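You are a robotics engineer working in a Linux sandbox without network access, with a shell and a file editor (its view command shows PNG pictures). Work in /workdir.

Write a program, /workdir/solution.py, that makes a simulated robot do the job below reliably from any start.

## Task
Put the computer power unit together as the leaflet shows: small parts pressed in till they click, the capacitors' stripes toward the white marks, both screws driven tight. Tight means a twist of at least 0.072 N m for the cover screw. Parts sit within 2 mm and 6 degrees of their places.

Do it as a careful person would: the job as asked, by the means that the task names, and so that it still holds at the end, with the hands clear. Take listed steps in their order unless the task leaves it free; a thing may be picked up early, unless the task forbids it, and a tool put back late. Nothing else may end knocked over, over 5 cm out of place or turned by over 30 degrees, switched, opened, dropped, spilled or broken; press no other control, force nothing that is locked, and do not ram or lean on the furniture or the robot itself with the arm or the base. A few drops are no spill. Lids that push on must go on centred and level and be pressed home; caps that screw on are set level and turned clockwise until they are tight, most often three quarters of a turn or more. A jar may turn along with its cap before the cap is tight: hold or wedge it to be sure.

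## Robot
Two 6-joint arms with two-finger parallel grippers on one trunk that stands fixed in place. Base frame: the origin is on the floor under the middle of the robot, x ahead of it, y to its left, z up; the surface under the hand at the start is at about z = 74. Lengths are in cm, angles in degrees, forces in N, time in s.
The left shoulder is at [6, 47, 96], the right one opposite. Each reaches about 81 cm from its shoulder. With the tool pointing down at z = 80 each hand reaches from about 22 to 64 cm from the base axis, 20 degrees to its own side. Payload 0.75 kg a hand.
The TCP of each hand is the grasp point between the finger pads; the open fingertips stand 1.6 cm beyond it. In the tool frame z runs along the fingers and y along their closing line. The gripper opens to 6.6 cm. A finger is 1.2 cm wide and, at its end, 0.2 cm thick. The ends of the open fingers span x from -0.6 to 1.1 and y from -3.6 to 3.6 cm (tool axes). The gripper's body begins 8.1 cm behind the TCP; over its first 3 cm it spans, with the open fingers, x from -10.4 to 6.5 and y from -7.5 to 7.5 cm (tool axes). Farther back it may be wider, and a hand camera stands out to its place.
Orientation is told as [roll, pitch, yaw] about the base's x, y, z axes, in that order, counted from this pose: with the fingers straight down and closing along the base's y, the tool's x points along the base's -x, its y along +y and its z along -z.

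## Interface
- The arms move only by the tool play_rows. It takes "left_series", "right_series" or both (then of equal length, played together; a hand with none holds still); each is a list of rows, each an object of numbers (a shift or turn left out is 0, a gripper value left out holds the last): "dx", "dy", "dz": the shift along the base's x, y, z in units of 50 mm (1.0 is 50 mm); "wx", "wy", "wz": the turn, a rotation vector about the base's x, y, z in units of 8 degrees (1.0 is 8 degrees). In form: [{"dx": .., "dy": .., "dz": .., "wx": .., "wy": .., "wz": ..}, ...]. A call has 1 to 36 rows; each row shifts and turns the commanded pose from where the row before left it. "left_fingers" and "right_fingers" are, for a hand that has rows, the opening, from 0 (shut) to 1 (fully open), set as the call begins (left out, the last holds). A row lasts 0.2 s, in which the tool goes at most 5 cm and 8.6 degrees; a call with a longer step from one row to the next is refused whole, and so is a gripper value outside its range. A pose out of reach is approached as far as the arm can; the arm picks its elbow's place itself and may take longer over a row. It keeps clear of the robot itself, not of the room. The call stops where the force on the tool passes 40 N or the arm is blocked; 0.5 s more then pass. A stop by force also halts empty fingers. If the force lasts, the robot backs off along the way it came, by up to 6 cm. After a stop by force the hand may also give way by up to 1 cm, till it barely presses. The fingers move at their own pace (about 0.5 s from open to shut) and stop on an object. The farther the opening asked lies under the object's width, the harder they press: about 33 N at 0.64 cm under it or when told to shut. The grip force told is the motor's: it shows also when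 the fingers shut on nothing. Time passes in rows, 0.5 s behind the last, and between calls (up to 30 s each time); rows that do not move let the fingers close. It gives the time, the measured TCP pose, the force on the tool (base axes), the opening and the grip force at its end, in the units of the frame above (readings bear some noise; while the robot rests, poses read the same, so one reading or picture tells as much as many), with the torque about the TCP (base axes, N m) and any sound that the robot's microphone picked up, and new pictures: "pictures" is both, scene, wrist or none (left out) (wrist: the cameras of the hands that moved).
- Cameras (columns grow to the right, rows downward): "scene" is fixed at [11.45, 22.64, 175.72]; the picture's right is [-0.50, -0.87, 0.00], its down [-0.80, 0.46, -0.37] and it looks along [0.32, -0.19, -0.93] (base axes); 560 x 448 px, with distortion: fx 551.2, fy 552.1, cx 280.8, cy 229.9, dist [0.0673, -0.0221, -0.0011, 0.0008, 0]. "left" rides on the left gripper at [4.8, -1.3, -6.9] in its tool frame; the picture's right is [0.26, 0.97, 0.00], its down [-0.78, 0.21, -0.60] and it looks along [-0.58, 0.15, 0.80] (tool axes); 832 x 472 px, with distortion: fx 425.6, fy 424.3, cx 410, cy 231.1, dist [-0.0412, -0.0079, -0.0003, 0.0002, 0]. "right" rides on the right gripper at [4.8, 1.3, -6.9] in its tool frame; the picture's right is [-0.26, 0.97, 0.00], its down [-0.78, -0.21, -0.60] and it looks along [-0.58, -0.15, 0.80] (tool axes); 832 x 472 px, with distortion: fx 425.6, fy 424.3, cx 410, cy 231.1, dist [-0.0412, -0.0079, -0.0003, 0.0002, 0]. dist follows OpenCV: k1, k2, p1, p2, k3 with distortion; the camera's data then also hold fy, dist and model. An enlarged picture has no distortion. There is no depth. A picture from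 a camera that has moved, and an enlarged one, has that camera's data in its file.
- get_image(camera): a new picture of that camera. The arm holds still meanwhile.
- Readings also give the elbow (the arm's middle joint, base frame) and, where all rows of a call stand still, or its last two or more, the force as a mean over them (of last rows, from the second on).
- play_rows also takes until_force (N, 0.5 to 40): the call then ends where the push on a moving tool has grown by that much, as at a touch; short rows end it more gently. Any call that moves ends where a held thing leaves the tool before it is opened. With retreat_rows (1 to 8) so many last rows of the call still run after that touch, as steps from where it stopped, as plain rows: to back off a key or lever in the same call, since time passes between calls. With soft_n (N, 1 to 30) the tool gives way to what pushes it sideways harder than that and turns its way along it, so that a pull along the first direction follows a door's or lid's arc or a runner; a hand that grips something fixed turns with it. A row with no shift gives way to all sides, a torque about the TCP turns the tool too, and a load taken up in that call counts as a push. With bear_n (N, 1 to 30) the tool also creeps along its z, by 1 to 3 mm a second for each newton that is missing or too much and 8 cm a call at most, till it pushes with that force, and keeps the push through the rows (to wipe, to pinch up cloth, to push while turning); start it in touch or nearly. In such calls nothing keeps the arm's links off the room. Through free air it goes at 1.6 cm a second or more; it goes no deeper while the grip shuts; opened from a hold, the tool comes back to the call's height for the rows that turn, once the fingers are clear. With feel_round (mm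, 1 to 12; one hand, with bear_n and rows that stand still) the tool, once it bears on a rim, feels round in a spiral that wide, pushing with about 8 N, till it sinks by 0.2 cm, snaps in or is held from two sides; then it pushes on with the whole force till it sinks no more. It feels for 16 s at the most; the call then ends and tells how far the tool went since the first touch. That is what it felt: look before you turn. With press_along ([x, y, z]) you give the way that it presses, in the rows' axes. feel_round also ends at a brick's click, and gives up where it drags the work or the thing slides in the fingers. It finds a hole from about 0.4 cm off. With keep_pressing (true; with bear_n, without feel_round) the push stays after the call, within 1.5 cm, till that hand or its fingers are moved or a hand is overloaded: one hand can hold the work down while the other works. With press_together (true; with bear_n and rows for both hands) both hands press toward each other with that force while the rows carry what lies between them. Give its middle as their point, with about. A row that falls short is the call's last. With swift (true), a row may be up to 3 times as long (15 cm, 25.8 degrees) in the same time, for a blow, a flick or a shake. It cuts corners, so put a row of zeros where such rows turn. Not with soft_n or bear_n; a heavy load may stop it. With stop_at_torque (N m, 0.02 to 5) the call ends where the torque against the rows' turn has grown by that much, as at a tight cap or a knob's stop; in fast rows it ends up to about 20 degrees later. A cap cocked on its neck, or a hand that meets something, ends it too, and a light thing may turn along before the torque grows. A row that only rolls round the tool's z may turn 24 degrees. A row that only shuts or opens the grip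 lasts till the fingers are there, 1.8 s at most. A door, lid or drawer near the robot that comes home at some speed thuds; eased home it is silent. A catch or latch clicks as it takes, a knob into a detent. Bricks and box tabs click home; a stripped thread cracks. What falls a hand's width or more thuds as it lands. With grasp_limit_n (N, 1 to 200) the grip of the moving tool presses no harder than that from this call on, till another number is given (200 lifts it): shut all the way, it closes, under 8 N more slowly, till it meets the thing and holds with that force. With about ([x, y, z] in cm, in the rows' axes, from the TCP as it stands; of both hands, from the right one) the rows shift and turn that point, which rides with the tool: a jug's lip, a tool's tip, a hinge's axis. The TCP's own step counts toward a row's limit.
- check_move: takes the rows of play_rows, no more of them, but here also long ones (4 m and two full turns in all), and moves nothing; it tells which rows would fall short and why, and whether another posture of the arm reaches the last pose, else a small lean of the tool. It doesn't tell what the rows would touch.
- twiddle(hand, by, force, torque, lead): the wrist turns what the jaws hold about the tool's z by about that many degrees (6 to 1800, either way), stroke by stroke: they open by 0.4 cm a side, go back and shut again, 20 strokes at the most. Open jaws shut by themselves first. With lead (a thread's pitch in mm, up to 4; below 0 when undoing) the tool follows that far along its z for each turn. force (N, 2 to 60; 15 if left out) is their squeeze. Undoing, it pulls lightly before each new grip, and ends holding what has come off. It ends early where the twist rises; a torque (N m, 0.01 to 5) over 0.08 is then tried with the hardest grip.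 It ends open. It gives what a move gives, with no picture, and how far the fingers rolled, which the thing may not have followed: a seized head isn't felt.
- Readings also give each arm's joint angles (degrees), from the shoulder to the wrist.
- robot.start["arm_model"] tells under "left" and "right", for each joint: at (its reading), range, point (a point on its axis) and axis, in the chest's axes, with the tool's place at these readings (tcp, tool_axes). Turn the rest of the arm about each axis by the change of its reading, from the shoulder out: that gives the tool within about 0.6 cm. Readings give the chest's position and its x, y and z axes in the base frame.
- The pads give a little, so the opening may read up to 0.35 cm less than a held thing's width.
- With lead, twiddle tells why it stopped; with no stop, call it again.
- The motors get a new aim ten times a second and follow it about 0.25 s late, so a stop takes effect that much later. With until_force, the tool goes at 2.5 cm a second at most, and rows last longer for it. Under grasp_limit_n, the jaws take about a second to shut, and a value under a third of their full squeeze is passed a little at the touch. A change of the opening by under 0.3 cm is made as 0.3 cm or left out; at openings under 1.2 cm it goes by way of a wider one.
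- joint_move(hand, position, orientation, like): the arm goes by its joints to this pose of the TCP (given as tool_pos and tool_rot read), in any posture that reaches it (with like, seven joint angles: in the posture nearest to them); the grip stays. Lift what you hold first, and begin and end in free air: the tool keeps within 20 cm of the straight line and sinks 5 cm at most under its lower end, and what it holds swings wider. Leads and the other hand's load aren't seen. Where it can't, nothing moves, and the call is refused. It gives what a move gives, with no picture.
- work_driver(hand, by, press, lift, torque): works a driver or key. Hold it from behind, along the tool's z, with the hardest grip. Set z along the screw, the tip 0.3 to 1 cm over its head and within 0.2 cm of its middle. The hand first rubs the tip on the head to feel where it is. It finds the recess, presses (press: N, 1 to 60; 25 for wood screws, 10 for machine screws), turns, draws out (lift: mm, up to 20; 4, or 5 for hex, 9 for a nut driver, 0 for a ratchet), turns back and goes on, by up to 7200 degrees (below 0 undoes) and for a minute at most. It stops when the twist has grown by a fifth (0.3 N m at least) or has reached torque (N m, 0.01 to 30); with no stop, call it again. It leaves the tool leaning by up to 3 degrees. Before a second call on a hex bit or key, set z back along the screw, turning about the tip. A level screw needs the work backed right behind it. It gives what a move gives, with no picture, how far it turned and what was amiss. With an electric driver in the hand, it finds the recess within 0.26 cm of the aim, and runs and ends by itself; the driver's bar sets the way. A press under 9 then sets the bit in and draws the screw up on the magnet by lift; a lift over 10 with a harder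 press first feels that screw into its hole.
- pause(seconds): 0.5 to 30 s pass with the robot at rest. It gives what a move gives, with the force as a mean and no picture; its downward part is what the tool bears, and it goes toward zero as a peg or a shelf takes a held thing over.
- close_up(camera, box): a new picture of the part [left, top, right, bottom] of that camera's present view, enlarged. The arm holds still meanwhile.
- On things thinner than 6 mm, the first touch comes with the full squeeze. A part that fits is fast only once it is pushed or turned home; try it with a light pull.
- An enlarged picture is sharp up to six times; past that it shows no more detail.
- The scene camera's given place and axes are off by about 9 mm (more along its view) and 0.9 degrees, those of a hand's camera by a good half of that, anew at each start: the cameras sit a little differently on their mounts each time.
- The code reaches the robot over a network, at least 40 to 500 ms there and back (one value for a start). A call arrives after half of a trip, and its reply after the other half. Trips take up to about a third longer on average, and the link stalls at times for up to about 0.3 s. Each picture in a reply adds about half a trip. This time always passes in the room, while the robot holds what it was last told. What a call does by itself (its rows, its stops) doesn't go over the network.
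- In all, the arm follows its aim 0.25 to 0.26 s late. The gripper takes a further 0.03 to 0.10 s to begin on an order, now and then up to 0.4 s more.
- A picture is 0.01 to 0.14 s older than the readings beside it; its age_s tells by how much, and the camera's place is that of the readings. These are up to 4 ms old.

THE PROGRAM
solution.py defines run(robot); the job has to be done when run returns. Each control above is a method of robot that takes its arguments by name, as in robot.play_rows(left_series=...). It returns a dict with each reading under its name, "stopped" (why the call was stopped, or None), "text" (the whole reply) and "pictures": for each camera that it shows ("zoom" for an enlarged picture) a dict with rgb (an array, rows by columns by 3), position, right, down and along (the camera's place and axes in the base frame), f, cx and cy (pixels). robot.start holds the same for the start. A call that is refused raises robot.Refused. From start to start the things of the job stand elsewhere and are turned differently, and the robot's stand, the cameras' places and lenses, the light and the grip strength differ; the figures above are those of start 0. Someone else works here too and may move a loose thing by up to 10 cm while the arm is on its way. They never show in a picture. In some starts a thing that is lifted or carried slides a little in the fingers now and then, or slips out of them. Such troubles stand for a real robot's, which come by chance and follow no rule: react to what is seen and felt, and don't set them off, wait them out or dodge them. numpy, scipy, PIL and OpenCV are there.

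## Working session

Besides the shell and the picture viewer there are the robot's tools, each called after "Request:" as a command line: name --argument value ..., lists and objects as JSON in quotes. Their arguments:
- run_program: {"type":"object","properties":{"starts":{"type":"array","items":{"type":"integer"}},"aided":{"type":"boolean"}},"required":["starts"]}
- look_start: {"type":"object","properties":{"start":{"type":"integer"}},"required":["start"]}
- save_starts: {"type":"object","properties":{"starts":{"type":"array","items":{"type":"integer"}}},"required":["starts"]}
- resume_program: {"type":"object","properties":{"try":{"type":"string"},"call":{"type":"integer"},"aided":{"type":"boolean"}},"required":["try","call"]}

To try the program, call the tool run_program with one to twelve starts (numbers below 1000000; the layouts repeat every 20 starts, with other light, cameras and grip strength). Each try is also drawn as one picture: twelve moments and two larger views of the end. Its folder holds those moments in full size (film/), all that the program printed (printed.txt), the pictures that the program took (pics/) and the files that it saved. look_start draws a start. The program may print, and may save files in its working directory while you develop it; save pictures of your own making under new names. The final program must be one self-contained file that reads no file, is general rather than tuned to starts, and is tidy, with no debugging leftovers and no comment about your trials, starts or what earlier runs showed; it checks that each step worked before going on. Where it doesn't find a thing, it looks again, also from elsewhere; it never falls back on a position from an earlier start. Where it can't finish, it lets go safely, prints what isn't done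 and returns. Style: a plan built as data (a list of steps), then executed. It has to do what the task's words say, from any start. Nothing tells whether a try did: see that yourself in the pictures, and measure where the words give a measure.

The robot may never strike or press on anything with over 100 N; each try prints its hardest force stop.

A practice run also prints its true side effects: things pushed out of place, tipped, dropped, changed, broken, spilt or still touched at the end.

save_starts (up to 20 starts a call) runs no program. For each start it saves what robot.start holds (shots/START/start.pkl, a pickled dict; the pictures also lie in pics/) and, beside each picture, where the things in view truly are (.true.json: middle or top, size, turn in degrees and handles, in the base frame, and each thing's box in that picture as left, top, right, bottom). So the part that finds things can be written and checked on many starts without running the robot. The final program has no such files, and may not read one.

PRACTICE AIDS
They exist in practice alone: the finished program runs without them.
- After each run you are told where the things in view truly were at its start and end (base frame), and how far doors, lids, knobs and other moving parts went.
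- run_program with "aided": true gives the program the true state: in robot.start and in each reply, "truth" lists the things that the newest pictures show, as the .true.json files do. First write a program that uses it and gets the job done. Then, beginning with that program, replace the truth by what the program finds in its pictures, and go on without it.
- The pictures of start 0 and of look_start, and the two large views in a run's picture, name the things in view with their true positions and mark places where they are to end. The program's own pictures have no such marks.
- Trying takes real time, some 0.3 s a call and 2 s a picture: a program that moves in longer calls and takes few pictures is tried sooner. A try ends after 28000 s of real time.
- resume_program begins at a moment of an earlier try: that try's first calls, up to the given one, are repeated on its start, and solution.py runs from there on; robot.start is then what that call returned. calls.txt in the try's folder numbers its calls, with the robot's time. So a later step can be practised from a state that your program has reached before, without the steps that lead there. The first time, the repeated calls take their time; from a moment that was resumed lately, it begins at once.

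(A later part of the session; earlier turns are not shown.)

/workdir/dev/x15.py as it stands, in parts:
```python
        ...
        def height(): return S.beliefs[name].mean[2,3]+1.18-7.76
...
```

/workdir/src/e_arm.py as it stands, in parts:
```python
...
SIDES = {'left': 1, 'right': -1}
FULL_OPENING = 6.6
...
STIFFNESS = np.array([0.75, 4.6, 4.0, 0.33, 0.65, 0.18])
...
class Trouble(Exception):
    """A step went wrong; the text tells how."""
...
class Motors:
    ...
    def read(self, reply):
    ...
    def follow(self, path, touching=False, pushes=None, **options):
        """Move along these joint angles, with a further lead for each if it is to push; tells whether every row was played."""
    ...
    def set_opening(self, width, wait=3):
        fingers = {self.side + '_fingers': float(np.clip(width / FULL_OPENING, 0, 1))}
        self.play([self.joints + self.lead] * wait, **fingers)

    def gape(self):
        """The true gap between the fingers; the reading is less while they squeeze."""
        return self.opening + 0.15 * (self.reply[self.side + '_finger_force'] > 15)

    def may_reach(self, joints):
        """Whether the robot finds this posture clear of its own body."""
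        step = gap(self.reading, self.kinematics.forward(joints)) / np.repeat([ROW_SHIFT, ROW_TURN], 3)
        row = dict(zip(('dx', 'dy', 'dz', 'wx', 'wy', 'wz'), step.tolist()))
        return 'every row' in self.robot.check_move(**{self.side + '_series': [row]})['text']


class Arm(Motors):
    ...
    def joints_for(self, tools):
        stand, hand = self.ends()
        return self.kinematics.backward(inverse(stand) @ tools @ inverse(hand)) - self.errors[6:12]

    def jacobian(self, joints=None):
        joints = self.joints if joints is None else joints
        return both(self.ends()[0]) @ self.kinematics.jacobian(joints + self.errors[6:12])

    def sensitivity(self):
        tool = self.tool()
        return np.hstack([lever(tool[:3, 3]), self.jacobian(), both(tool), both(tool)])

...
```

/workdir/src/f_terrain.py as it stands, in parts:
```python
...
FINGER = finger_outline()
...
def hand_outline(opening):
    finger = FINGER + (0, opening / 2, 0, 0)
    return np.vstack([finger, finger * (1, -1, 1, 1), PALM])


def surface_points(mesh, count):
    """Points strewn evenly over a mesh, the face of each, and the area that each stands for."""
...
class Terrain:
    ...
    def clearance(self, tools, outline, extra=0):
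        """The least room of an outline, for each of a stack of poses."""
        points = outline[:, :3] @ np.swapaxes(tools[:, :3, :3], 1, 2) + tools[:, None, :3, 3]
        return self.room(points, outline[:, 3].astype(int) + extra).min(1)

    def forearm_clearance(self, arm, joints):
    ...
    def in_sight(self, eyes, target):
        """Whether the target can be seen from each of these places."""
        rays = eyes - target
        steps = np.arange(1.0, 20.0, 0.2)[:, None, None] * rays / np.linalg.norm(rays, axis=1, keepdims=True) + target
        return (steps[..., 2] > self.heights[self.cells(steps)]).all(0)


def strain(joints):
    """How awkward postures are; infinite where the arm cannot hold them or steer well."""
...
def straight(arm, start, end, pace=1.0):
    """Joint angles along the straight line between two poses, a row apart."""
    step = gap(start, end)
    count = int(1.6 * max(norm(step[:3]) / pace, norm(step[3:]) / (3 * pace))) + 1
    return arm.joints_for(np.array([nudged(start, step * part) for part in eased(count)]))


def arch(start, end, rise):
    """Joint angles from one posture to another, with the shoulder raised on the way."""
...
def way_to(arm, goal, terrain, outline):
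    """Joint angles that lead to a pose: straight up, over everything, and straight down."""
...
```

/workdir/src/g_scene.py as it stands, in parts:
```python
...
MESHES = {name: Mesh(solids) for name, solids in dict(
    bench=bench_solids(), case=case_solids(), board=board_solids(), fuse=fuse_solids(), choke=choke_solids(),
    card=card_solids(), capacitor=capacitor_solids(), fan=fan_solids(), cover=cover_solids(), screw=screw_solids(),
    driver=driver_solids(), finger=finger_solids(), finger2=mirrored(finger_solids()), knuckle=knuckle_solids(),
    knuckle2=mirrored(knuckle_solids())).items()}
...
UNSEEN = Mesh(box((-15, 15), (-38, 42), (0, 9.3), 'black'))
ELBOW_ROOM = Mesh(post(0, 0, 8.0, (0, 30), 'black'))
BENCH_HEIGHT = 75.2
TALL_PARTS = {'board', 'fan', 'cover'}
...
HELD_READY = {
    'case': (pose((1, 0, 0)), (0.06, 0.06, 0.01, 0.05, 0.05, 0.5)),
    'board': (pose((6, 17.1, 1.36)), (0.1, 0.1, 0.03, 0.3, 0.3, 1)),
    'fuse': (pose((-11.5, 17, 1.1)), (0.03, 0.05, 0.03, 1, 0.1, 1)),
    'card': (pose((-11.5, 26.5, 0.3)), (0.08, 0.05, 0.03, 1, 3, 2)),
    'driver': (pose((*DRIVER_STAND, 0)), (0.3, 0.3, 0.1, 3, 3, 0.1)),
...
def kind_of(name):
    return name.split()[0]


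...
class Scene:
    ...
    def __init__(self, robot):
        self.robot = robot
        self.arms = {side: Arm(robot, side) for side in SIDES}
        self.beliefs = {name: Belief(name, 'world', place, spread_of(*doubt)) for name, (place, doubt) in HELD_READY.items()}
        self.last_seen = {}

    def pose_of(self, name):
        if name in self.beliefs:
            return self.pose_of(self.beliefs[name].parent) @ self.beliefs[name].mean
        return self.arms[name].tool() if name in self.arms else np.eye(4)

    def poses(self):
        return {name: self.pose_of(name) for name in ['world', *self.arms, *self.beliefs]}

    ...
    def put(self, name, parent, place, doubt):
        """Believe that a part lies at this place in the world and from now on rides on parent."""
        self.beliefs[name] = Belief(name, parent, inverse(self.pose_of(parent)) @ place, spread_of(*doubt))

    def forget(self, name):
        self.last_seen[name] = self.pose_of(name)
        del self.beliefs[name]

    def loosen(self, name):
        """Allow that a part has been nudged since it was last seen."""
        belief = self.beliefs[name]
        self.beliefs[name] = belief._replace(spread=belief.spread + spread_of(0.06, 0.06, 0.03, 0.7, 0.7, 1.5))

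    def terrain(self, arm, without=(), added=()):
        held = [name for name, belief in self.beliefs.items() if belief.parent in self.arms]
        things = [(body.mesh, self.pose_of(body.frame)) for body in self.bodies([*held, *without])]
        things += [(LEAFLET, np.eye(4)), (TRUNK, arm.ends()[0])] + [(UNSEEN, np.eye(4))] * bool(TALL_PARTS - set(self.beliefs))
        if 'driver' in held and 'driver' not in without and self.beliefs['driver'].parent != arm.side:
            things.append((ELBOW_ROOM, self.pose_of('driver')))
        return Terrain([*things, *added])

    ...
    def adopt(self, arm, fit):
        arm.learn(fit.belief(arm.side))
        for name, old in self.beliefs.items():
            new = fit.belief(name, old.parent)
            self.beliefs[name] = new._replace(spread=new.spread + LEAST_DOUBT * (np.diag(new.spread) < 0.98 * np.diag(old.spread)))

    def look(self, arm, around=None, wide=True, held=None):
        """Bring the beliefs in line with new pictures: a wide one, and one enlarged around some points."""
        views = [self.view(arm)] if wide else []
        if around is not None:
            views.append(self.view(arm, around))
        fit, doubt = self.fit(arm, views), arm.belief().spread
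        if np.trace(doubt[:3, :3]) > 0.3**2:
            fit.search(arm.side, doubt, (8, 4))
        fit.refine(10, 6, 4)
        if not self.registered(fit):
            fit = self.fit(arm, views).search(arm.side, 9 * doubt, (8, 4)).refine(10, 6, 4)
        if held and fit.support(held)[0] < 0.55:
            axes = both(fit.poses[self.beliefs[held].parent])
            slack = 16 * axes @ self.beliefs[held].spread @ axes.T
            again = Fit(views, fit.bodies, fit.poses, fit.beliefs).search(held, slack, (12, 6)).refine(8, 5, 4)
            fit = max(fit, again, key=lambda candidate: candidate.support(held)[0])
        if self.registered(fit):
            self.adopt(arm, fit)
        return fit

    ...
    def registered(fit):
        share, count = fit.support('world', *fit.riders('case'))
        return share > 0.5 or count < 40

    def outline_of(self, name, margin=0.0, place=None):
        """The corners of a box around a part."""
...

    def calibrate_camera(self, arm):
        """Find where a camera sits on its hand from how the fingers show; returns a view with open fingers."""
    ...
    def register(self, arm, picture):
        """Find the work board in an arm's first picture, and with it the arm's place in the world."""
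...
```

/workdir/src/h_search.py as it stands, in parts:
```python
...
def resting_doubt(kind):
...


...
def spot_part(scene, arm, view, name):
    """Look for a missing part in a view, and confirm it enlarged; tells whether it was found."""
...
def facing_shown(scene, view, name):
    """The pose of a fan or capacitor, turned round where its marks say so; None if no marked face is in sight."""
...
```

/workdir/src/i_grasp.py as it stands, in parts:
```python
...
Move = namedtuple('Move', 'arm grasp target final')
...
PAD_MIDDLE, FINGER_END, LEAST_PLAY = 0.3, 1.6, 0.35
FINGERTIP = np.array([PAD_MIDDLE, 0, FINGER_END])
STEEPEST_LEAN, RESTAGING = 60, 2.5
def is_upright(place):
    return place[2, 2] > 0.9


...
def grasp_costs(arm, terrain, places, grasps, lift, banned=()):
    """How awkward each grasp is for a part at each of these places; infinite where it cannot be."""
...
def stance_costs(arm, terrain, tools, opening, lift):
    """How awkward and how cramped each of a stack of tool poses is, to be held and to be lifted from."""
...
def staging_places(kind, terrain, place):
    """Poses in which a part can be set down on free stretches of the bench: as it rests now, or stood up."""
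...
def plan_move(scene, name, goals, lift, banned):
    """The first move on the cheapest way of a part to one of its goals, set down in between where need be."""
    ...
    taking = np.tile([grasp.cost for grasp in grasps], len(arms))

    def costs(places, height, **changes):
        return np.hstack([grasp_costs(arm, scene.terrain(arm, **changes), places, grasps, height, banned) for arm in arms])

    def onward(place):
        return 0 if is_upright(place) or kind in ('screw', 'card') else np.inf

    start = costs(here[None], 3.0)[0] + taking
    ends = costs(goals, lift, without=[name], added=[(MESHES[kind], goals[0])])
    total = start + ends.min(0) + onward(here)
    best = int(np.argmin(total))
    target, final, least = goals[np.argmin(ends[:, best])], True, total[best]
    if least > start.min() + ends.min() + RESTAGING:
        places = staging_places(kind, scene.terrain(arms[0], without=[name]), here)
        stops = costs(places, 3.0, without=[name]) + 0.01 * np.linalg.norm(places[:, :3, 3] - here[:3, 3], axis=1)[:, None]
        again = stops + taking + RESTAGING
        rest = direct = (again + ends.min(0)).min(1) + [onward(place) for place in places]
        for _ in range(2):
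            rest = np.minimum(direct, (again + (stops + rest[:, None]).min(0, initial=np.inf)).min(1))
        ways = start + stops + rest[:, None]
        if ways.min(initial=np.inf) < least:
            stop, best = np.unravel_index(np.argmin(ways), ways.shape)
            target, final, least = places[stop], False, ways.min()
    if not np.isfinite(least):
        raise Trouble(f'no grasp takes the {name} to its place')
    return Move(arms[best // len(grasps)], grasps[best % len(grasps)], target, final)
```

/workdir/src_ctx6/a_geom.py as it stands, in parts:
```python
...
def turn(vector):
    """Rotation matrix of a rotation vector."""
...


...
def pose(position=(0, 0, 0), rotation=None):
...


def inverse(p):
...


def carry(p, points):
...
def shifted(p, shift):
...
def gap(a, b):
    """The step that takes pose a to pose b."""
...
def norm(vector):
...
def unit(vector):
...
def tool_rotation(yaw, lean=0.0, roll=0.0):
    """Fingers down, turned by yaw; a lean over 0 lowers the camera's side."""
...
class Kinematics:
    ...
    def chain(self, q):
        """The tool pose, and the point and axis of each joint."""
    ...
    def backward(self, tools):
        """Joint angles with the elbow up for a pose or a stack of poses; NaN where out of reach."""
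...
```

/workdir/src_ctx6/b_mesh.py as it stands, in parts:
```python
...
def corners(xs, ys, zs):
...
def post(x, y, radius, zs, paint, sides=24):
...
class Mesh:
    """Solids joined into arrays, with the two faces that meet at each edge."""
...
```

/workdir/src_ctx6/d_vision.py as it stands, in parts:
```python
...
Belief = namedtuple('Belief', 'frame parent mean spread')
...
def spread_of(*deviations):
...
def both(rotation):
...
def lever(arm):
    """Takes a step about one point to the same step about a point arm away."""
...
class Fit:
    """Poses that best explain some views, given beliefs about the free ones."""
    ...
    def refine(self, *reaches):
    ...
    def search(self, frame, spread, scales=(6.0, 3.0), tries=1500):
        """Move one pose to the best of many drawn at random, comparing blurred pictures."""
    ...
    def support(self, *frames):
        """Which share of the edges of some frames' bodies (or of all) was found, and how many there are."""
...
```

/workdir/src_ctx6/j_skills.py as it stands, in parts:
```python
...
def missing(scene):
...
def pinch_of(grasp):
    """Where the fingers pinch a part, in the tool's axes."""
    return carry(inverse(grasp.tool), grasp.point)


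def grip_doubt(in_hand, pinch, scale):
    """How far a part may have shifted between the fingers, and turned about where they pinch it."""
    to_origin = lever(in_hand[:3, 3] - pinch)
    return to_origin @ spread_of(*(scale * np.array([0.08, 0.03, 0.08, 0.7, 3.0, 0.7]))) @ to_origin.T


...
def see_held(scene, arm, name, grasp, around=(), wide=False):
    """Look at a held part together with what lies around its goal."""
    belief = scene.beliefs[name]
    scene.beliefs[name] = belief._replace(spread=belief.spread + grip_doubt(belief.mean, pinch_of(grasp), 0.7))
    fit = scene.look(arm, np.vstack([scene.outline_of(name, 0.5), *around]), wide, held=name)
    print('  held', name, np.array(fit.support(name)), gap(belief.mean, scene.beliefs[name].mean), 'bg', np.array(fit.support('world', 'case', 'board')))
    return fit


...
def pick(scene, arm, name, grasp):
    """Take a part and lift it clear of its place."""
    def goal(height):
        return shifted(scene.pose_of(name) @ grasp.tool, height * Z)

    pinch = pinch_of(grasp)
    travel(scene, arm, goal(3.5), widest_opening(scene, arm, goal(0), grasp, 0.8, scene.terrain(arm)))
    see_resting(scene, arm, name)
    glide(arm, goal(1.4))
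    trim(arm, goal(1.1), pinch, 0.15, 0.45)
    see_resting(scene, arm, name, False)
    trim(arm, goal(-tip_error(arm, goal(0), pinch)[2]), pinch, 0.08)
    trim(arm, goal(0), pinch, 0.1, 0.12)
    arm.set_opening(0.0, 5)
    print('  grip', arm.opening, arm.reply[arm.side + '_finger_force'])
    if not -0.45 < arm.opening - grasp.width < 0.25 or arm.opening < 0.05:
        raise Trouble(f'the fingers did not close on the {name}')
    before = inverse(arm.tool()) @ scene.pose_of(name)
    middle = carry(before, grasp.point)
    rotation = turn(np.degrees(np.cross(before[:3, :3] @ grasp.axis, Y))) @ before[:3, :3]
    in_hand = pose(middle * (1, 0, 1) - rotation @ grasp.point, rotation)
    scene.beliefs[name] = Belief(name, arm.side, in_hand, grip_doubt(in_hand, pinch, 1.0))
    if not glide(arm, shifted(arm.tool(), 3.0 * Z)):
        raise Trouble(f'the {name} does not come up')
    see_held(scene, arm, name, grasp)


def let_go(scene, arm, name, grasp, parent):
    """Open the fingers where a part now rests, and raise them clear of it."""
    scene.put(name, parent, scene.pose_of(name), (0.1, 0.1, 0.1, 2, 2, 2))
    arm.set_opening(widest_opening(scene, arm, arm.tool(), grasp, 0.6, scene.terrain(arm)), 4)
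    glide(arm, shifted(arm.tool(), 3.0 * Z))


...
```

```bash
cd /workdir && rm src/j_skills.py src/k_screws.py && python3 - <<'EOF'
def sub(f,a,b):
    t=open(f).read(); assert t.count(a)==1,(f,a,t.count(a)); open(f,'w').write(t.replace(a,b))
t=open('src/i_grasp.py').read(); k=t.index("    start = costs(here[None], 3.0)[0] + taking")
t=t[:k]+'''    start = costs(here[None], 3.0)[0] + taking
    ends = costs(goals, lift, without=[name], added=[(MESHES[kind], goals[0])])
    targets, ways = goals, start + ends + onward(here)
    if ways.min() > start.min() + ends.min() + RESTAGING:
        places = staging_places(kind, scene.terrain(arms[0], without=[name]), here)
        stops = costs(places, 3.0, without=[name]) + 0.01 * np.linalg.norm(places[:, :3, 3] - here[:3, 3], axis=1)[:, None]
        again = stops + taking + RESTAGING
        rest = direct = (again + ends.min(0)).min(1) + [onward(place) for place in places]
        for _ in range(2):
            rest = np.minimum(direct, (again + (stops + rest[:, None]).min(0, initial=np.inf)).min(1))
        targets, ways = np.vstack([goals, places]), np.vstack([ways, start + stops + rest[:, None]])
    for _ in range(150):
        row, column = np.unravel_index(np.argmin(ways), ways.shape)
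        arm, grasp = arms[column // len(grasps)], grasps[column % len(grasps)]
        if np.isinf(ways[row, column]):
            break
        if not arm.may_reach(arm.joints_for(here @ grasp.tool)):
            ways[:, column] = np.inf
        elif not arm.may_reach(arm.joints_for(targets[row] @ grasp.tool)):
            ways[row, column] = np.inf
        else:
            return Move(arm, grasp, targets[row], row < len(goals))
    raise Trouble(f'no grasp takes the {name} to its place')
'''
open('src/i_grasp.py','w').write(t)
g='src/g_scene.py'
sub(g,"ELBOW_ROOM = Mesh(post(0, 0, 8.0, (0, 30), 'black'))","ELBOW_ROOM = Mesh(post(0, 0, 8.0, (-8, 8), 'black'))")
sub(g,'''        if 'driver' in held and 'driver' not in without and self.beliefs['driver'].parent != arm.side:
            things.append((ELBOW_ROOM, self.pose_of('driver')))
''','''        other = self.arms.get(self.beliefs['driver'].parent, arm)
        if other is not arm and 'driver' not in without:
            things += [(ELBOW_ROOM, pose(point)) for point in other.spine()]
''')
sub(g,"def look(self, arm, around=None, wide=True, held=None):","def look(self, arm, around=None, wide=True, focus=None):")
sub(g,'''        if held and fit.support(held)[0] < 0.55:
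            axes = both(fit.poses[self.beliefs[held].parent])
            slack = 16 * axes @ self.beliefs[held].spread @ axes.T
            again = Fit(views, fit.bodies, fit.poses, fit.beliefs).search(held, slack, (12, 6)).refine(8, 5, 4)
            fit = max(fit, again, key=lambda candidate: candidate.support(held)[0])
''','''        if focus and fit.support(focus)[0] < 0.55:
            axes = both(fit.poses[self.beliefs[focus].parent])
            slack = 16 * axes @ self.beliefs[focus].spread @ axes.T
            again = Fit(views, fit.bodies, fit.poses, fit.beliefs).search(focus, slack, (12, 6)).refine(8, 5, 4)
            fit = max(fit, again, key=lambda candidate: candidate.support(focus)[0])
''')
sub(g,'''    def loosen(self, name):
        """Allow that a part has been nudged since it was last seen."""
        belief = self.beliefs[name]
        self.beliefs[name] = belief._replace(spread=belief.spread + spread_of(0.06, 0.06, 0.03, 0.7, 0.7, 1.5))
''','''    def loosen(self, name, spread):
        """Allow that a part has shifted since it was last seen."""
        self.beliefs[name] = self.beliefs[name]._replace(spread=self.beliefs[name].spread + spread)
''')
sub('src/e_arm.py','''    def sensitivity(self):''','''    def spine(self):
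        """Points along the hand and the forearm."""
        tool, points, _ = self.kinematics.chain(self.joints + self.errors[6:12])
        return carry(self.ends()[0], np.linspace([tool[:3, 3], points[3]], points[[3, 2]], 4).reshape(-1, 3))

    def sensitivity(self):''')
EOF
cat > src/j_moving.py <<'EOF'
# ---------------------------------------------------------------- moving

PARKED = pose((28, 48, 110), tool_rotation(0))


def for_side(tool, side):
    """A pose of the left hand in the base frame, mirrored where it is for the right one."""
    mirror = np.diag([1, SIDES[side], 1, 1])
    return mirror @ tool @ mirror


def swing_high(arm, tool):
    """Go to a pose in the base frame that lies high over the table, before anything is known."""
    raised = arm.kinematics.backward(shifted(arm.reading, max(0.0, 106 - arm.reading[2, 3]) * Z))
    raised = raised if np.isfinite(raised).all() else arm.joints - (0, 10, 0, 0, 0, 0)
    if not arm.follow([*arch(arm.joints, raised, 0), *arch(raised, arm.kinematics.backward(for_side(tool, arm.side)), 3)]):
        raise Trouble(f'the {arm.side} arm cannot move freely')


def held_by(scene, arm):
    return next((name for name, belief in scene.beliefs.items() if belief.parent == arm.side), None)


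def carry_to(scene, arm, goal, opening=None):
    """Take a hand, and what it holds, to a pose by a way that is clear."""
    outline, held = hand_outline(arm.opening), held_by(scene, arm)
    if opening is not None:
        outline = np.vstack([outline, hand_outline(opening)[:2 * len(FINGER)]])
    if held:
        mesh = MESHES[kind_of(held)]
        points = carry(scene.beliefs[held].mean, surface_points(mesh, int(45 * mesh.radius))[0])
        outline = np.vstack([outline, np.c_[points, np.ones(len(points))]])
    path = way_to(arm, goal, scene.terrain(arm), outline)
    if path is None:
        raise Trouble(f'the {arm.side} hand finds no clear way')
    fingers = {} if opening is None else {arm.side + '_fingers': min(opening / FULL_OPENING, 1.0)}
    if not arm.follow(path, **fingers):
        raise Trouble(f'the {arm.side} hand was stopped on its way')


def park(scene, arm):
    if norm(gap(arm.reading, for_side(PARKED, arm.side))[:3]) > 8:
        carry_to(scene, arm, arm.ends()[0] @ for_side(PARKED, arm.side))


def travel(scene, arm, goal, opening=None):
    """Take a hand to a pose once the other hand has left the bench."""
    for other in scene.arms.values():
        if other is not arm:
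            park(scene, other)
    carry_to(scene, arm, goal, opening)


def tip_error(arm, goal, point):
    """The step that is left to the goal, for a point given in the tool's axes."""
    return gap(arm.tool() @ pose(point), goal @ pose(point))


def glide(arm, goal, pace=0.5):
    """Move the hand straight to a pose nearby; tells whether nothing stopped it."""
    return arm.follow(straight(arm, arm.tool(), goal, pace))


def inch(arm, step, point, shoulder, rows=1, **options):
    """Make a small step with the wrist, which is finest, and with the shoulder if told; the other joints stay stuck."""
    used, weights = [1, 3, 4, 5][not shoulder:], np.array([1, 1, 1 if shoulder else 0.1, 0.02, 0.02, 0.05])
    effect, change = lever(arm.tool()[:3, :3] @ point) @ arm.jacobian(), np.zeros(6)
    change[used] = np.linalg.lstsq(effect[:, used] * weights[:, None], step * weights, rcond=None)[0]
    return arm.follow([arm.joints + change * (k + 1) / rows for k in range(rows)], fine=True, **options)


def lower(arm, goal, point, rows=4):
    """Let a point of the hand down to a goal that it may touch something on the way to."""
    return inch(arm, tip_error(arm, goal, point), point, True, rows, touching=True)


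def trim(arm, goal, point, tolerance, height=0.25):
    """Bring a point of the hand to its goal, within a tolerance sideways and another in height."""
    for _ in range(10):
        error = tip_error(arm, goal, point)
        if norm(error[:2]) > 0.6 or abs(error[2]) > 1.5 or norm(error[3:]) > 2.0:
            glide(arm, goal)
        elif norm(error[:2]) > tolerance or abs(error[2]) > height:
            inch(arm, 0.85 * error, point, abs(error[2]) > height, 1 + int(abs(error[2]) / 0.3))
        else:
            break


def bearing(arm, point, force, joints=None):
    """The lead of the joints that makes a point of the hand push down with a force."""
    effect = lever(arm.tool(joints)[:3, :3] @ point) @ arm.jacobian(joints)
    return -np.degrees(effect[2]) * force / 100 / STIFFNESS


def press(arm, point, most):
    """Push down with a point of the hand, harder and harder, till a snap is heard.

    The robot stops a push at 40 N, so the hardest ones are short.
    """
    clicks, resting = arm.clicks, arm.joints + arm.lead
    for force in (5, 10, 15, 20, 25, 30, 42, 54):
        if force > most or arm.clicks > clicks:
            break
        pushing = resting + bearing(arm, point, force)
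        arm.play([pushing] * 3 if force <= 30 else [resting] * 3 + [pushing] * 2 + [resting])
    arm.play([resting] * 2)


# ---------------------------------------------------------------- looking round

OVERVIEWS = [pose((25, 20, 113), tool_rotation(-15, -10)), pose((30, 16, 112), tool_rotation(-5, -5))]
SURVEY_SPOTS = {'left': [(7, 30), (-8, 28), (10, 8), (-9, 6)], 'right': [(-9, -6), (10, -8), (9, -30), (-7, -22)]}
PARTS = ['board', 'cover', 'fan', 'capacitor 1', 'capacitor 2', 'choke', 'card', 'fuse', 'screw 1', 'screw 2']
VIEW_ROTATIONS = np.array([tool_rotation(yaw, lean, roll) for yaw in range(-180, 180, 20)
                           for lean in (-36, -24, -12, 0, 12, 24, 36) for roll in (-15, 0, 15)])
NUDGED = spread_of(0.06, 0.06, 0.03, 0.7, 0.7, 1.5)


def poses_with(point, target):
    """Tool poses of many rotations that bring a point of the hand to a target."""
    tools = np.tile(np.eye(4), (len(VIEW_ROTATIONS), 1, 1))
    tools[:, :3, :3], tools[:, :3, 3] = VIEW_ROTATIONS, target - VIEW_ROTATIONS @ point
    return tools


def viewpoints(scene, arm, target, distance, slants):
    """For each slant, the handiest poses from which a hand's camera sees a point from about that way."""
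    terrain, ray = scene.terrain(arm), unit(FINGERTIP - arm.mount[:3, 3])
    tools = poses_with(arm.mount[:3, 3] + distance * ray, target)
    joints = arm.joints_for(tools)
    cost = strain(joints) + 0.004 * np.abs(joints - arm.joints).sum(1)
    fine = np.flatnonzero(np.isfinite(cost))
    fine = fine[(terrain.clearance(tools[fine], hand_outline(FULL_OPENING), 3) > 0)
                & (terrain.forearm_clearance(arm, joints[fine]) > 0)]
    tools = tools[fine]
    cost = cost[fine] + 12 * ~scene.terrain(arm, ['driver'] * (arm.side == 'left')).in_sight((tools @ arm.mount)[:, :3, 3], target)
    choices = []
    for slant in slants:
        total = cost + (np.degrees(np.arccos(np.clip(-tools[:, :3, :3] @ ray @ unit(slant), -1, 1))) / 18)**2
        choices += [(total[k], arm, tools[k]) for k in np.argsort(total)[:4]]
    return choices


def go_and_see(scene, arms, target, distance, slants=(Z,)):
    """Bring the handiest of these hands to where it sees a point; returns that arm, or None."""
    choices = [choice for arm in arms for choice in viewpoints(scene, arm, np.asarray(target, float), distance, slants)]
    for _, arm, tool in sorted(choices, key=lambda choice: choice[0]):
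        if arm.may_reach(arm.joints_for(tool)):
            travel(scene, arm, tool, FULL_OPENING)
            return arm
    return None


def take_stock(scene, arm, fit):
    """Forget the loose parts that a wide view shows to be gone, and look in it for those that are missing."""
    if not scene.registered(fit):
        return
    for name in PARTS:
        share, count = fit.support(name)
        if count > 25 and share < 0.3 and scene.beliefs[name].parent == 'world':
            scene.forget(name)
    given_up = set()
    for name in PARTS:
        if name not in scene.beliefs and kind_of(name) not in given_up and not spot_part(scene, arm, fit.views[0], name):
            given_up.add(kind_of(name))


def look_down(scene, arms, spot, distance=27, slant=Z):
    arm = go_and_see(scene, arms, spot, distance, [slant])
    if arm:
        take_stock(scene, arm, scene.look(arm))


def get_bearings(scene):
    """Calibrate each hand's camera high over the bench, find the bench with it, and look the bench over."""
    swing_high(scene.arms['right'], PARKED)
    for arm in scene.arms.values():
        for tool in OVERVIEWS:
            swing_high(arm, tool)
            try:
                fit = scene.register(arm, scene.calibrate_camera(arm))
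                break
            except Trouble:
                if tool is OVERVIEWS[-1]:
                    raise
        take_stock(scene, arm, fit)
        for spot in SURVEY_SPOTS[arm.side]:
            look_down(scene, [arm], (*spot, 0))
        park(scene, arm)


def top_of(scene, name):
    """The middle of a part's top, where it is or was last seen."""
    place, mesh = scene.pose_of(name) if name in scene.beliefs else scene.last_seen[name], MESHES[kind_of(name)]
    return np.r_[carry(place, mesh.middle)[:2], carry(place, mesh.points)[:, 2].max() - 0.3]


def find(scene, name):
    """Make sure from above that a part is where it was; if it or a tall part has gone, search the bench."""
    def lost():
        return bool({name, *TALL_PARTS} - set(scene.beliefs))

    near = top_of(scene, name) if name in scene.beliefs or name in scene.last_seen else np.zeros(3)
    near[2] = near[2] * (name in scene.beliefs)
    look_down(scene, scene.arms.values(), near)
    spots = sorted(corners((-10, 1, 12), range(-32, 33, 13), [0]), key=lambda spot: norm(spot - near))
    for slant, spot in itertools.product((Z, Z + 0.5 * Y), spots):
        if not lost():
            return
        look_down(scene, scene.arms.values(), spot, 25, slant)
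    if lost():
        raise Trouble(f'the {name} is not to be found')


def see_resting(scene, arm, name, wide=True):
    """Look at a part that lies free, and make sure that it is still there."""
    scene.loosen(name, NUDGED)
    fit = scene.look(arm, scene.outline_of(name, 2.0), wide, name)
    if fit.support(name)[0] < 0.5:
        if scene.beliefs[name].parent == 'world' and name in PARTS:
            scene.forget(name)
        raise Trouble(f'the {name} is not where it was')
    return fit


def examine(scene, name):
    """Look at the marked face of a fan or capacitor, to tell which way round it is."""
    face = scene.pose_of(name)[:3, 1 if name == 'fan' else 2]
    slants = [Z] if abs(face[2]) > 0.7 else [Z + face, Z - face]
    for distance in (15, 19, 23):
        arm = go_and_see(scene, scene.arms.values(), top_of(scene, name), distance + MESHES[kind_of(name)].radius, slants)
        views = see_resting(scene, arm, name).views if arm else None
        place = facing_shown(scene, views[-1], name) if arm else None
        if place is not None:
            scene.put(name, scene.beliefs[name].parent, place, (0.08, 0.08, 0.08, 2, 2, 2))
            scene.adopt(arm, scene.fit(arm, views).refine(5, 4))
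            return
    raise Trouble(f'no picture shows which way round the {name} is')
EOF
cat > src/k_handling.py <<'EOF'
# ---------------------------------------------------------------- handling

# A part rides on parent at one of the seats. Its foot goes in by way of the gates, which are shifts from the seat,
# and it is let go at the height drop. It is pressed with up to force, at its top if by the fingertips.
Fitting = namedtuple('Fitting', 'parent seats gates drop force top snaps')
CARD_HOLDER = Fitting('world', [HELD_READY['card'][0]], [(0, 0, 2.1)], 0.1, 0, None, False)
PROBES = [(0, 0, 0), (0, 0, 0), (0.1, 0, 0), (-0.1, 0, 0), (0, 0.1, 0), (0, -0.1, 0)]


def widest_opening(scene, arm, tool, grasp):
    """How far the fingers can open round a part without touching what stands next to it."""
    terrain = scene.terrain(arm)
    for play in np.arange(0.65 + 0.15 * grasp.width, LEAST_PLAY, -0.1):
        outline = hand_outline(min(grasp.width + 2 * play, FULL_OPENING))
        if terrain.clearance(tool[None], outline - np.outer(outline[:, 3] == 0, (0, 0, 0.16, 0)), 1)[0] > 0:
            return min(grasp.width + 2 * play, FULL_OPENING)
    return min(grasp.width + 2 * LEAST_PLAY, FULL_OPENING)


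def pinch_of(grasp):
    """Where the fingers pinch a part, in the tool's axes."""
    return carry(inverse(grasp.tool), grasp.point)


def grips(arm, grasp):
    """Whether the fingers stand as far apart as they do round the part."""
    return max(grasp.width - 0.45, 0.08) < arm.opening < grasp.width + 0.25


def grip_doubt(in_hand, grasp, scale):
    """How far a part may have shifted between the fingers, and turned about where they pinch it."""
    to_origin = lever(in_hand[:3, 3] - pinch_of(grasp))
    return to_origin @ spread_of(*(scale * np.array([0.08, 0.03, 0.08, 0.7, 3.0, 0.7]))) @ to_origin.T


def see_held(scene, arm, name, grasp, around=(), wide=False):
    """Look at a held part together with what lies around its goal."""
    if not grips(arm, grasp):
        raise Trouble(f'the {name} has slipped')
    scene.loosen(name, grip_doubt(scene.beliefs[name].mean, grasp, 0.7))
    return scene.look(arm, np.vstack([scene.outline_of(name, 0.5), *around]), wide, name)


def pick(scene, arm, name, grasp):
    """Take a part and lift it clear of its place."""
    def goal(height):
        return shifted(scene.pose_of(name) @ grasp.tool, height * Z)

    pinch, opening = pinch_of(grasp), widest_opening(scene, arm, goal(0), grasp)
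    travel(scene, arm, goal(3.5), opening)
    see_resting(scene, arm, name)
    glide(arm, goal(1.4))
    trim(arm, goal(1.1), pinch, 0.15, 0.45)
    see_resting(scene, arm, name, False)
    trim(arm, goal(-tip_error(arm, goal(0), pinch)[2]), pinch, 0.08)
    trim(arm, goal(0), pinch, 0.1, 0.12)
    arm.set_opening(0.0, 5)
    if not grips(arm, grasp):
        arm.set_opening(opening, 4)
        glide(arm, goal(3.5))
        raise Trouble(f'the fingers did not close on the {name}')
    before = inverse(arm.tool()) @ scene.pose_of(name)
    rotation = turn(np.degrees(np.cross(before[:3, :3] @ grasp.axis, Y))) @ before[:3, :3]
    in_hand = pose(carry(before, grasp.point) * (1, 0, 1) - rotation @ grasp.point, rotation)
    scene.beliefs[name] = Belief(name, arm.side, in_hand, grip_doubt(in_hand, grasp, 1.0))
    if not glide(arm, shifted(arm.tool(), 3.0 * Z)):
        raise Trouble(f'the {name} does not come up')
    see_held(scene, arm, name, grasp)


def let_go(scene, arm, name, grasp, parent):
    """Open the fingers where a part now rests, and raise them clear of it."""
    scene.put(name, parent, scene.pose_of(name), (0.1, 0.1, 0.1, 2, 2, 2))
    arm.set_opening(widest_opening(scene, arm, arm.tool(), grasp), 4)
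    glide(arm, shifted(arm.tool(), 3.0 * Z))


def set_down(scene, arm, name, grasp, place):
    """Rest a held part on the bench."""
    def goal(height):
        return shifted(place, height * Z) @ inverse(scene.beliefs[name].mean)

    pinch = pinch_of(grasp)
    travel(scene, arm, goal(2.0))
    see_held(scene, arm, name, grasp, wide=True)
    glide(arm, goal(0.7))
    trim(arm, goal(0.5), pinch, 0.3, 0.3)
    inch(arm, tip_error(arm, goal(-0.15), pinch) * (0, 0, 1, 1, 1, 1), pinch, True, 4, touching=True)
    let_go(scene, arm, name, grasp, 'world')
    scene.put(name, 'world', shifted(place, (scene.pose_of(name) - place)[:3, 3] * (1, 1, 0)), resting_doubt(kind_of(name)))
    see_resting(scene, arm, name)


def as_held(scene, name, grasp):
    """A grasp as it has turned out."""
    return grasp._replace(tool=inverse(scene.beliefs[name].mean))


def has_slid(scene, arm, name, grasp, place):
    """Whether a part sits so askew in the fingers that the hand has no room to bring it to a place."""
    slide = gap(grasp.tool @ pose(pinch_of(grasp)), as_held(scene, name, grasp).tool @ pose(pinch_of(grasp)))
    if norm(slide[:3]) < 0.25 and norm(slide[3:]) < 6:
        return False
    return np.isinf(grasp_costs(arm, scene.terrain(arm), place[None], [as_held(scene, name, grasp)], 1.0)[0, 0])


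def insert(scene, arm, name, grasp, seat, fitting):
    """Take a held part through its gates, lower it onto its seat, press it and let go."""
    def place():
        return scene.pose_of(fitting.parent) @ seat

    def goal(offset):
        return shifted(place(), offset) @ inverse(scene.beliefs[name].mean)

    def look(wide=False):
        see_held(scene, arm, name, grasp, [scene.outline_of(name, 1.5, place())], wide)
        return scene.beliefs[name].mean[:3, 3]

    gates, depth = np.array(fitting.gates), fitting.drop * Z
    travel(scene, arm, goal(gates[0] + 1.5 * Z))
    foot = look(True)
    for probe in PROBES:
        if has_slid(scene, arm, name, grasp, shifted(place(), depth)):
            raise Trouble(f'the {name} has slid in the fingers')
        for gate in gates + probe:
            glide(arm, goal(gate))
            trim(arm, goal(gate), foot, 0.15)
            foot = look()
            trim(arm, goal(gate), foot, 0.05, 0.25)
        if gate[2] - fitting.drop > 2:
            glide(arm, goal(depth + 0.9 * Z), 0.3)
            trim(arm, goal(depth + 0.7 * Z), foot, 0.1, 0.3)
        lower(arm, goal(depth + probe), foot, 6)
        foot = look()
        miss = gap(place(), scene.pose_of(name))
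        if norm(miss[:2]) < 0.3 and miss[2] < min(gate[2] - 0.5, fitting.drop + 0.8):
            break
        gates = gates[-1:]
    else:
        raise Trouble(f'the {name} does not go in')
    if not fitting.drop:
        press(arm, pinch_of(grasp), fitting.force)
    let_go(scene, arm, name, grasp, fitting.parent)
    if fitting.drop:
        scene.put(name, fitting.parent, place(), (0.1, 0.1, 0.3, 1, 1, 1))
    scene.look(arm, scene.outline_of(name, 2.0), True, name)


def push_home(scene, name, spot, force):
    """Press on a spot of a part with shut fingertips."""
    arms, tools = list(scene.arms.values()), poses_with(FINGERTIP, carry(scene.pose_of(name), spot) + 0.3 * Z)
    leans = np.degrees(np.arccos(-tools[:, 2, 2]))
    costs = [stance_costs(arm, scene.terrain(arm), tools, 0.0, 3.0) + (leans / 25)**2 for arm in arms]
    side, best = np.unravel_index(np.argmin(costs), np.shape(costs))
    if np.isinf(costs[side][best]):
        raise Trouble(f'no fingertip reaches the top of the {name}')

    def goal(height):
        return poses_with(FINGERTIP, carry(scene.pose_of(name), spot) + height * Z)[best]

    arm = arms[side]
    travel(scene, arm, goal(2.0), 2.5)
    see_resting(scene, arm, name)
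    arm.set_opening(0.0)
    glide(arm, goal(0.7))
    trim(arm, goal(0.5), FINGERTIP, 0.12, 0.3)
    lower(arm, goal(-0.1), FINGERTIP)
    press(arm, FINGERTIP, force)
    glide(arm, goal(3.0))
    arm.set_opening(3.0)
    scene.loosen(name, NUDGED)
    scene.look(arm, scene.outline_of(name, 2.0), True, name)


def put_aside(scene, arm, name, grasp, rest):
    """Get a part out of the hand after a setback: onto a free spot, as it rested before or upright."""
    arm.set_opening(0.0)
    if arm.opening < 0.08:
        scene.forget(name)
        return
    grasp = as_held(scene, name, grasp)._replace(width=arm.gape())
    if name == 'card' and is_upright(rest):
        insert(scene, arm, name, grasp, CARD_HOLDER.seats[0], CARD_HOLDER)
        return
    places = staging_places(kind_of(name), scene.terrain(arm), rest)
    costs = grasp_costs(arm, scene.terrain(arm), places, [grasp], 3.0)[:, 0]
    costs += 0.05 * np.linalg.norm(places[:, :3, 3] - arm.tool()[:3, 3], axis=1)
    if np.isinf(costs.min(initial=np.inf)):
        raise Trouble(f'there is no place to put the {name} down')
    set_down(scene, arm, name, grasp, places[np.argmin(costs)])


def free_seats(scene, name, fitting):
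    """The seats that no other part of the kind has taken."""
    taken = [belief.mean for other, belief in scene.beliefs.items()
             if other != name and kind_of(other) == kind_of(name) and belief.parent == fitting.parent]
    return np.array([seat for seat in fitting.seats if all(norm((seat - place)[:2, 3]) > 1 for place in taken)])


def sits_right(scene, name, fitting):
    misses = [gap(seat, scene.beliefs[name].mean) for seat in fitting.seats]
    return any(norm(miss[:2]) < 0.2 and miss[2] < 0.35 and norm(miss[3:5]) < 5 and abs(miss[5]) < 8 for miss in misses)


def clicks_heard(scene):
    return sum(arm.clicks for arm in scene.arms.values())


def install(scene, name, fitting):
    """Bring a part to its seat, by way of the bench where one grasp cannot do it; after a setback, start over."""
    banned, setback = [], f'the {name} is still on its way'
    for _ in range(14):
        move = risky = None
        try:
            find(scene, name)
            if kind_of(name) in ('fan', 'capacitor'):
                examine(scene, name)
            seats, rest = free_seats(scene, name, fitting), scene.pose_of(name)
            goals = pose(fitting.drop * Z) @ scene.pose_of(fitting.parent) @ seats
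            move = plan_move(scene, name, goals, fitting.gates[0][2] + 1.5 - fitting.drop, banned)
            seat = inverse(scene.pose_of(fitting.parent)) @ shifted(move.target, -fitting.drop * Z)
            risky = rest
            pick(scene, move.arm, name, move.grasp)
            risky, clicks = move.target, clicks_heard(scene)
            if not move.final:
                set_down(scene, move.arm, name, move.grasp, move.target)
                continue
            insert(scene, move.arm, name, move.grasp, seat, fitting)
            if fitting.top and clicks_heard(scene) == clicks:
                push_home(scene, name, fitting.top, fitting.force)
            if fitting.snaps and clicks_heard(scene) > clicks:
                return
            if not sits_right(scene, name, fitting):
                raise Trouble(f'the {name} does not sit right')
            if fitting.snaps:
                scene.doubts.append(f'the {name} sits in its place, but no click was heard')
            return
        except Trouble as trouble:
            setback = str(trouble)
            print(f'Setback: {setback}.')
            if risky is not None:
                banned.append((move.arm.side, risky @ move.grasp.tool))
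            if move and held_by(scene, move.arm):
                put_aside(scene, move.arm, name, move.grasp, rest)
    raise Trouble(setback)
EOF
python3 - <<'EOF'
f='/workdir/src/g_scene.py'; t=open(f).read()
t=t.replace("        self.last_seen = {}\n","        self.last_seen, self.doubts = {}, []\n"); open(f,'w').write(t)
EOF
```

```text
(no output)
```

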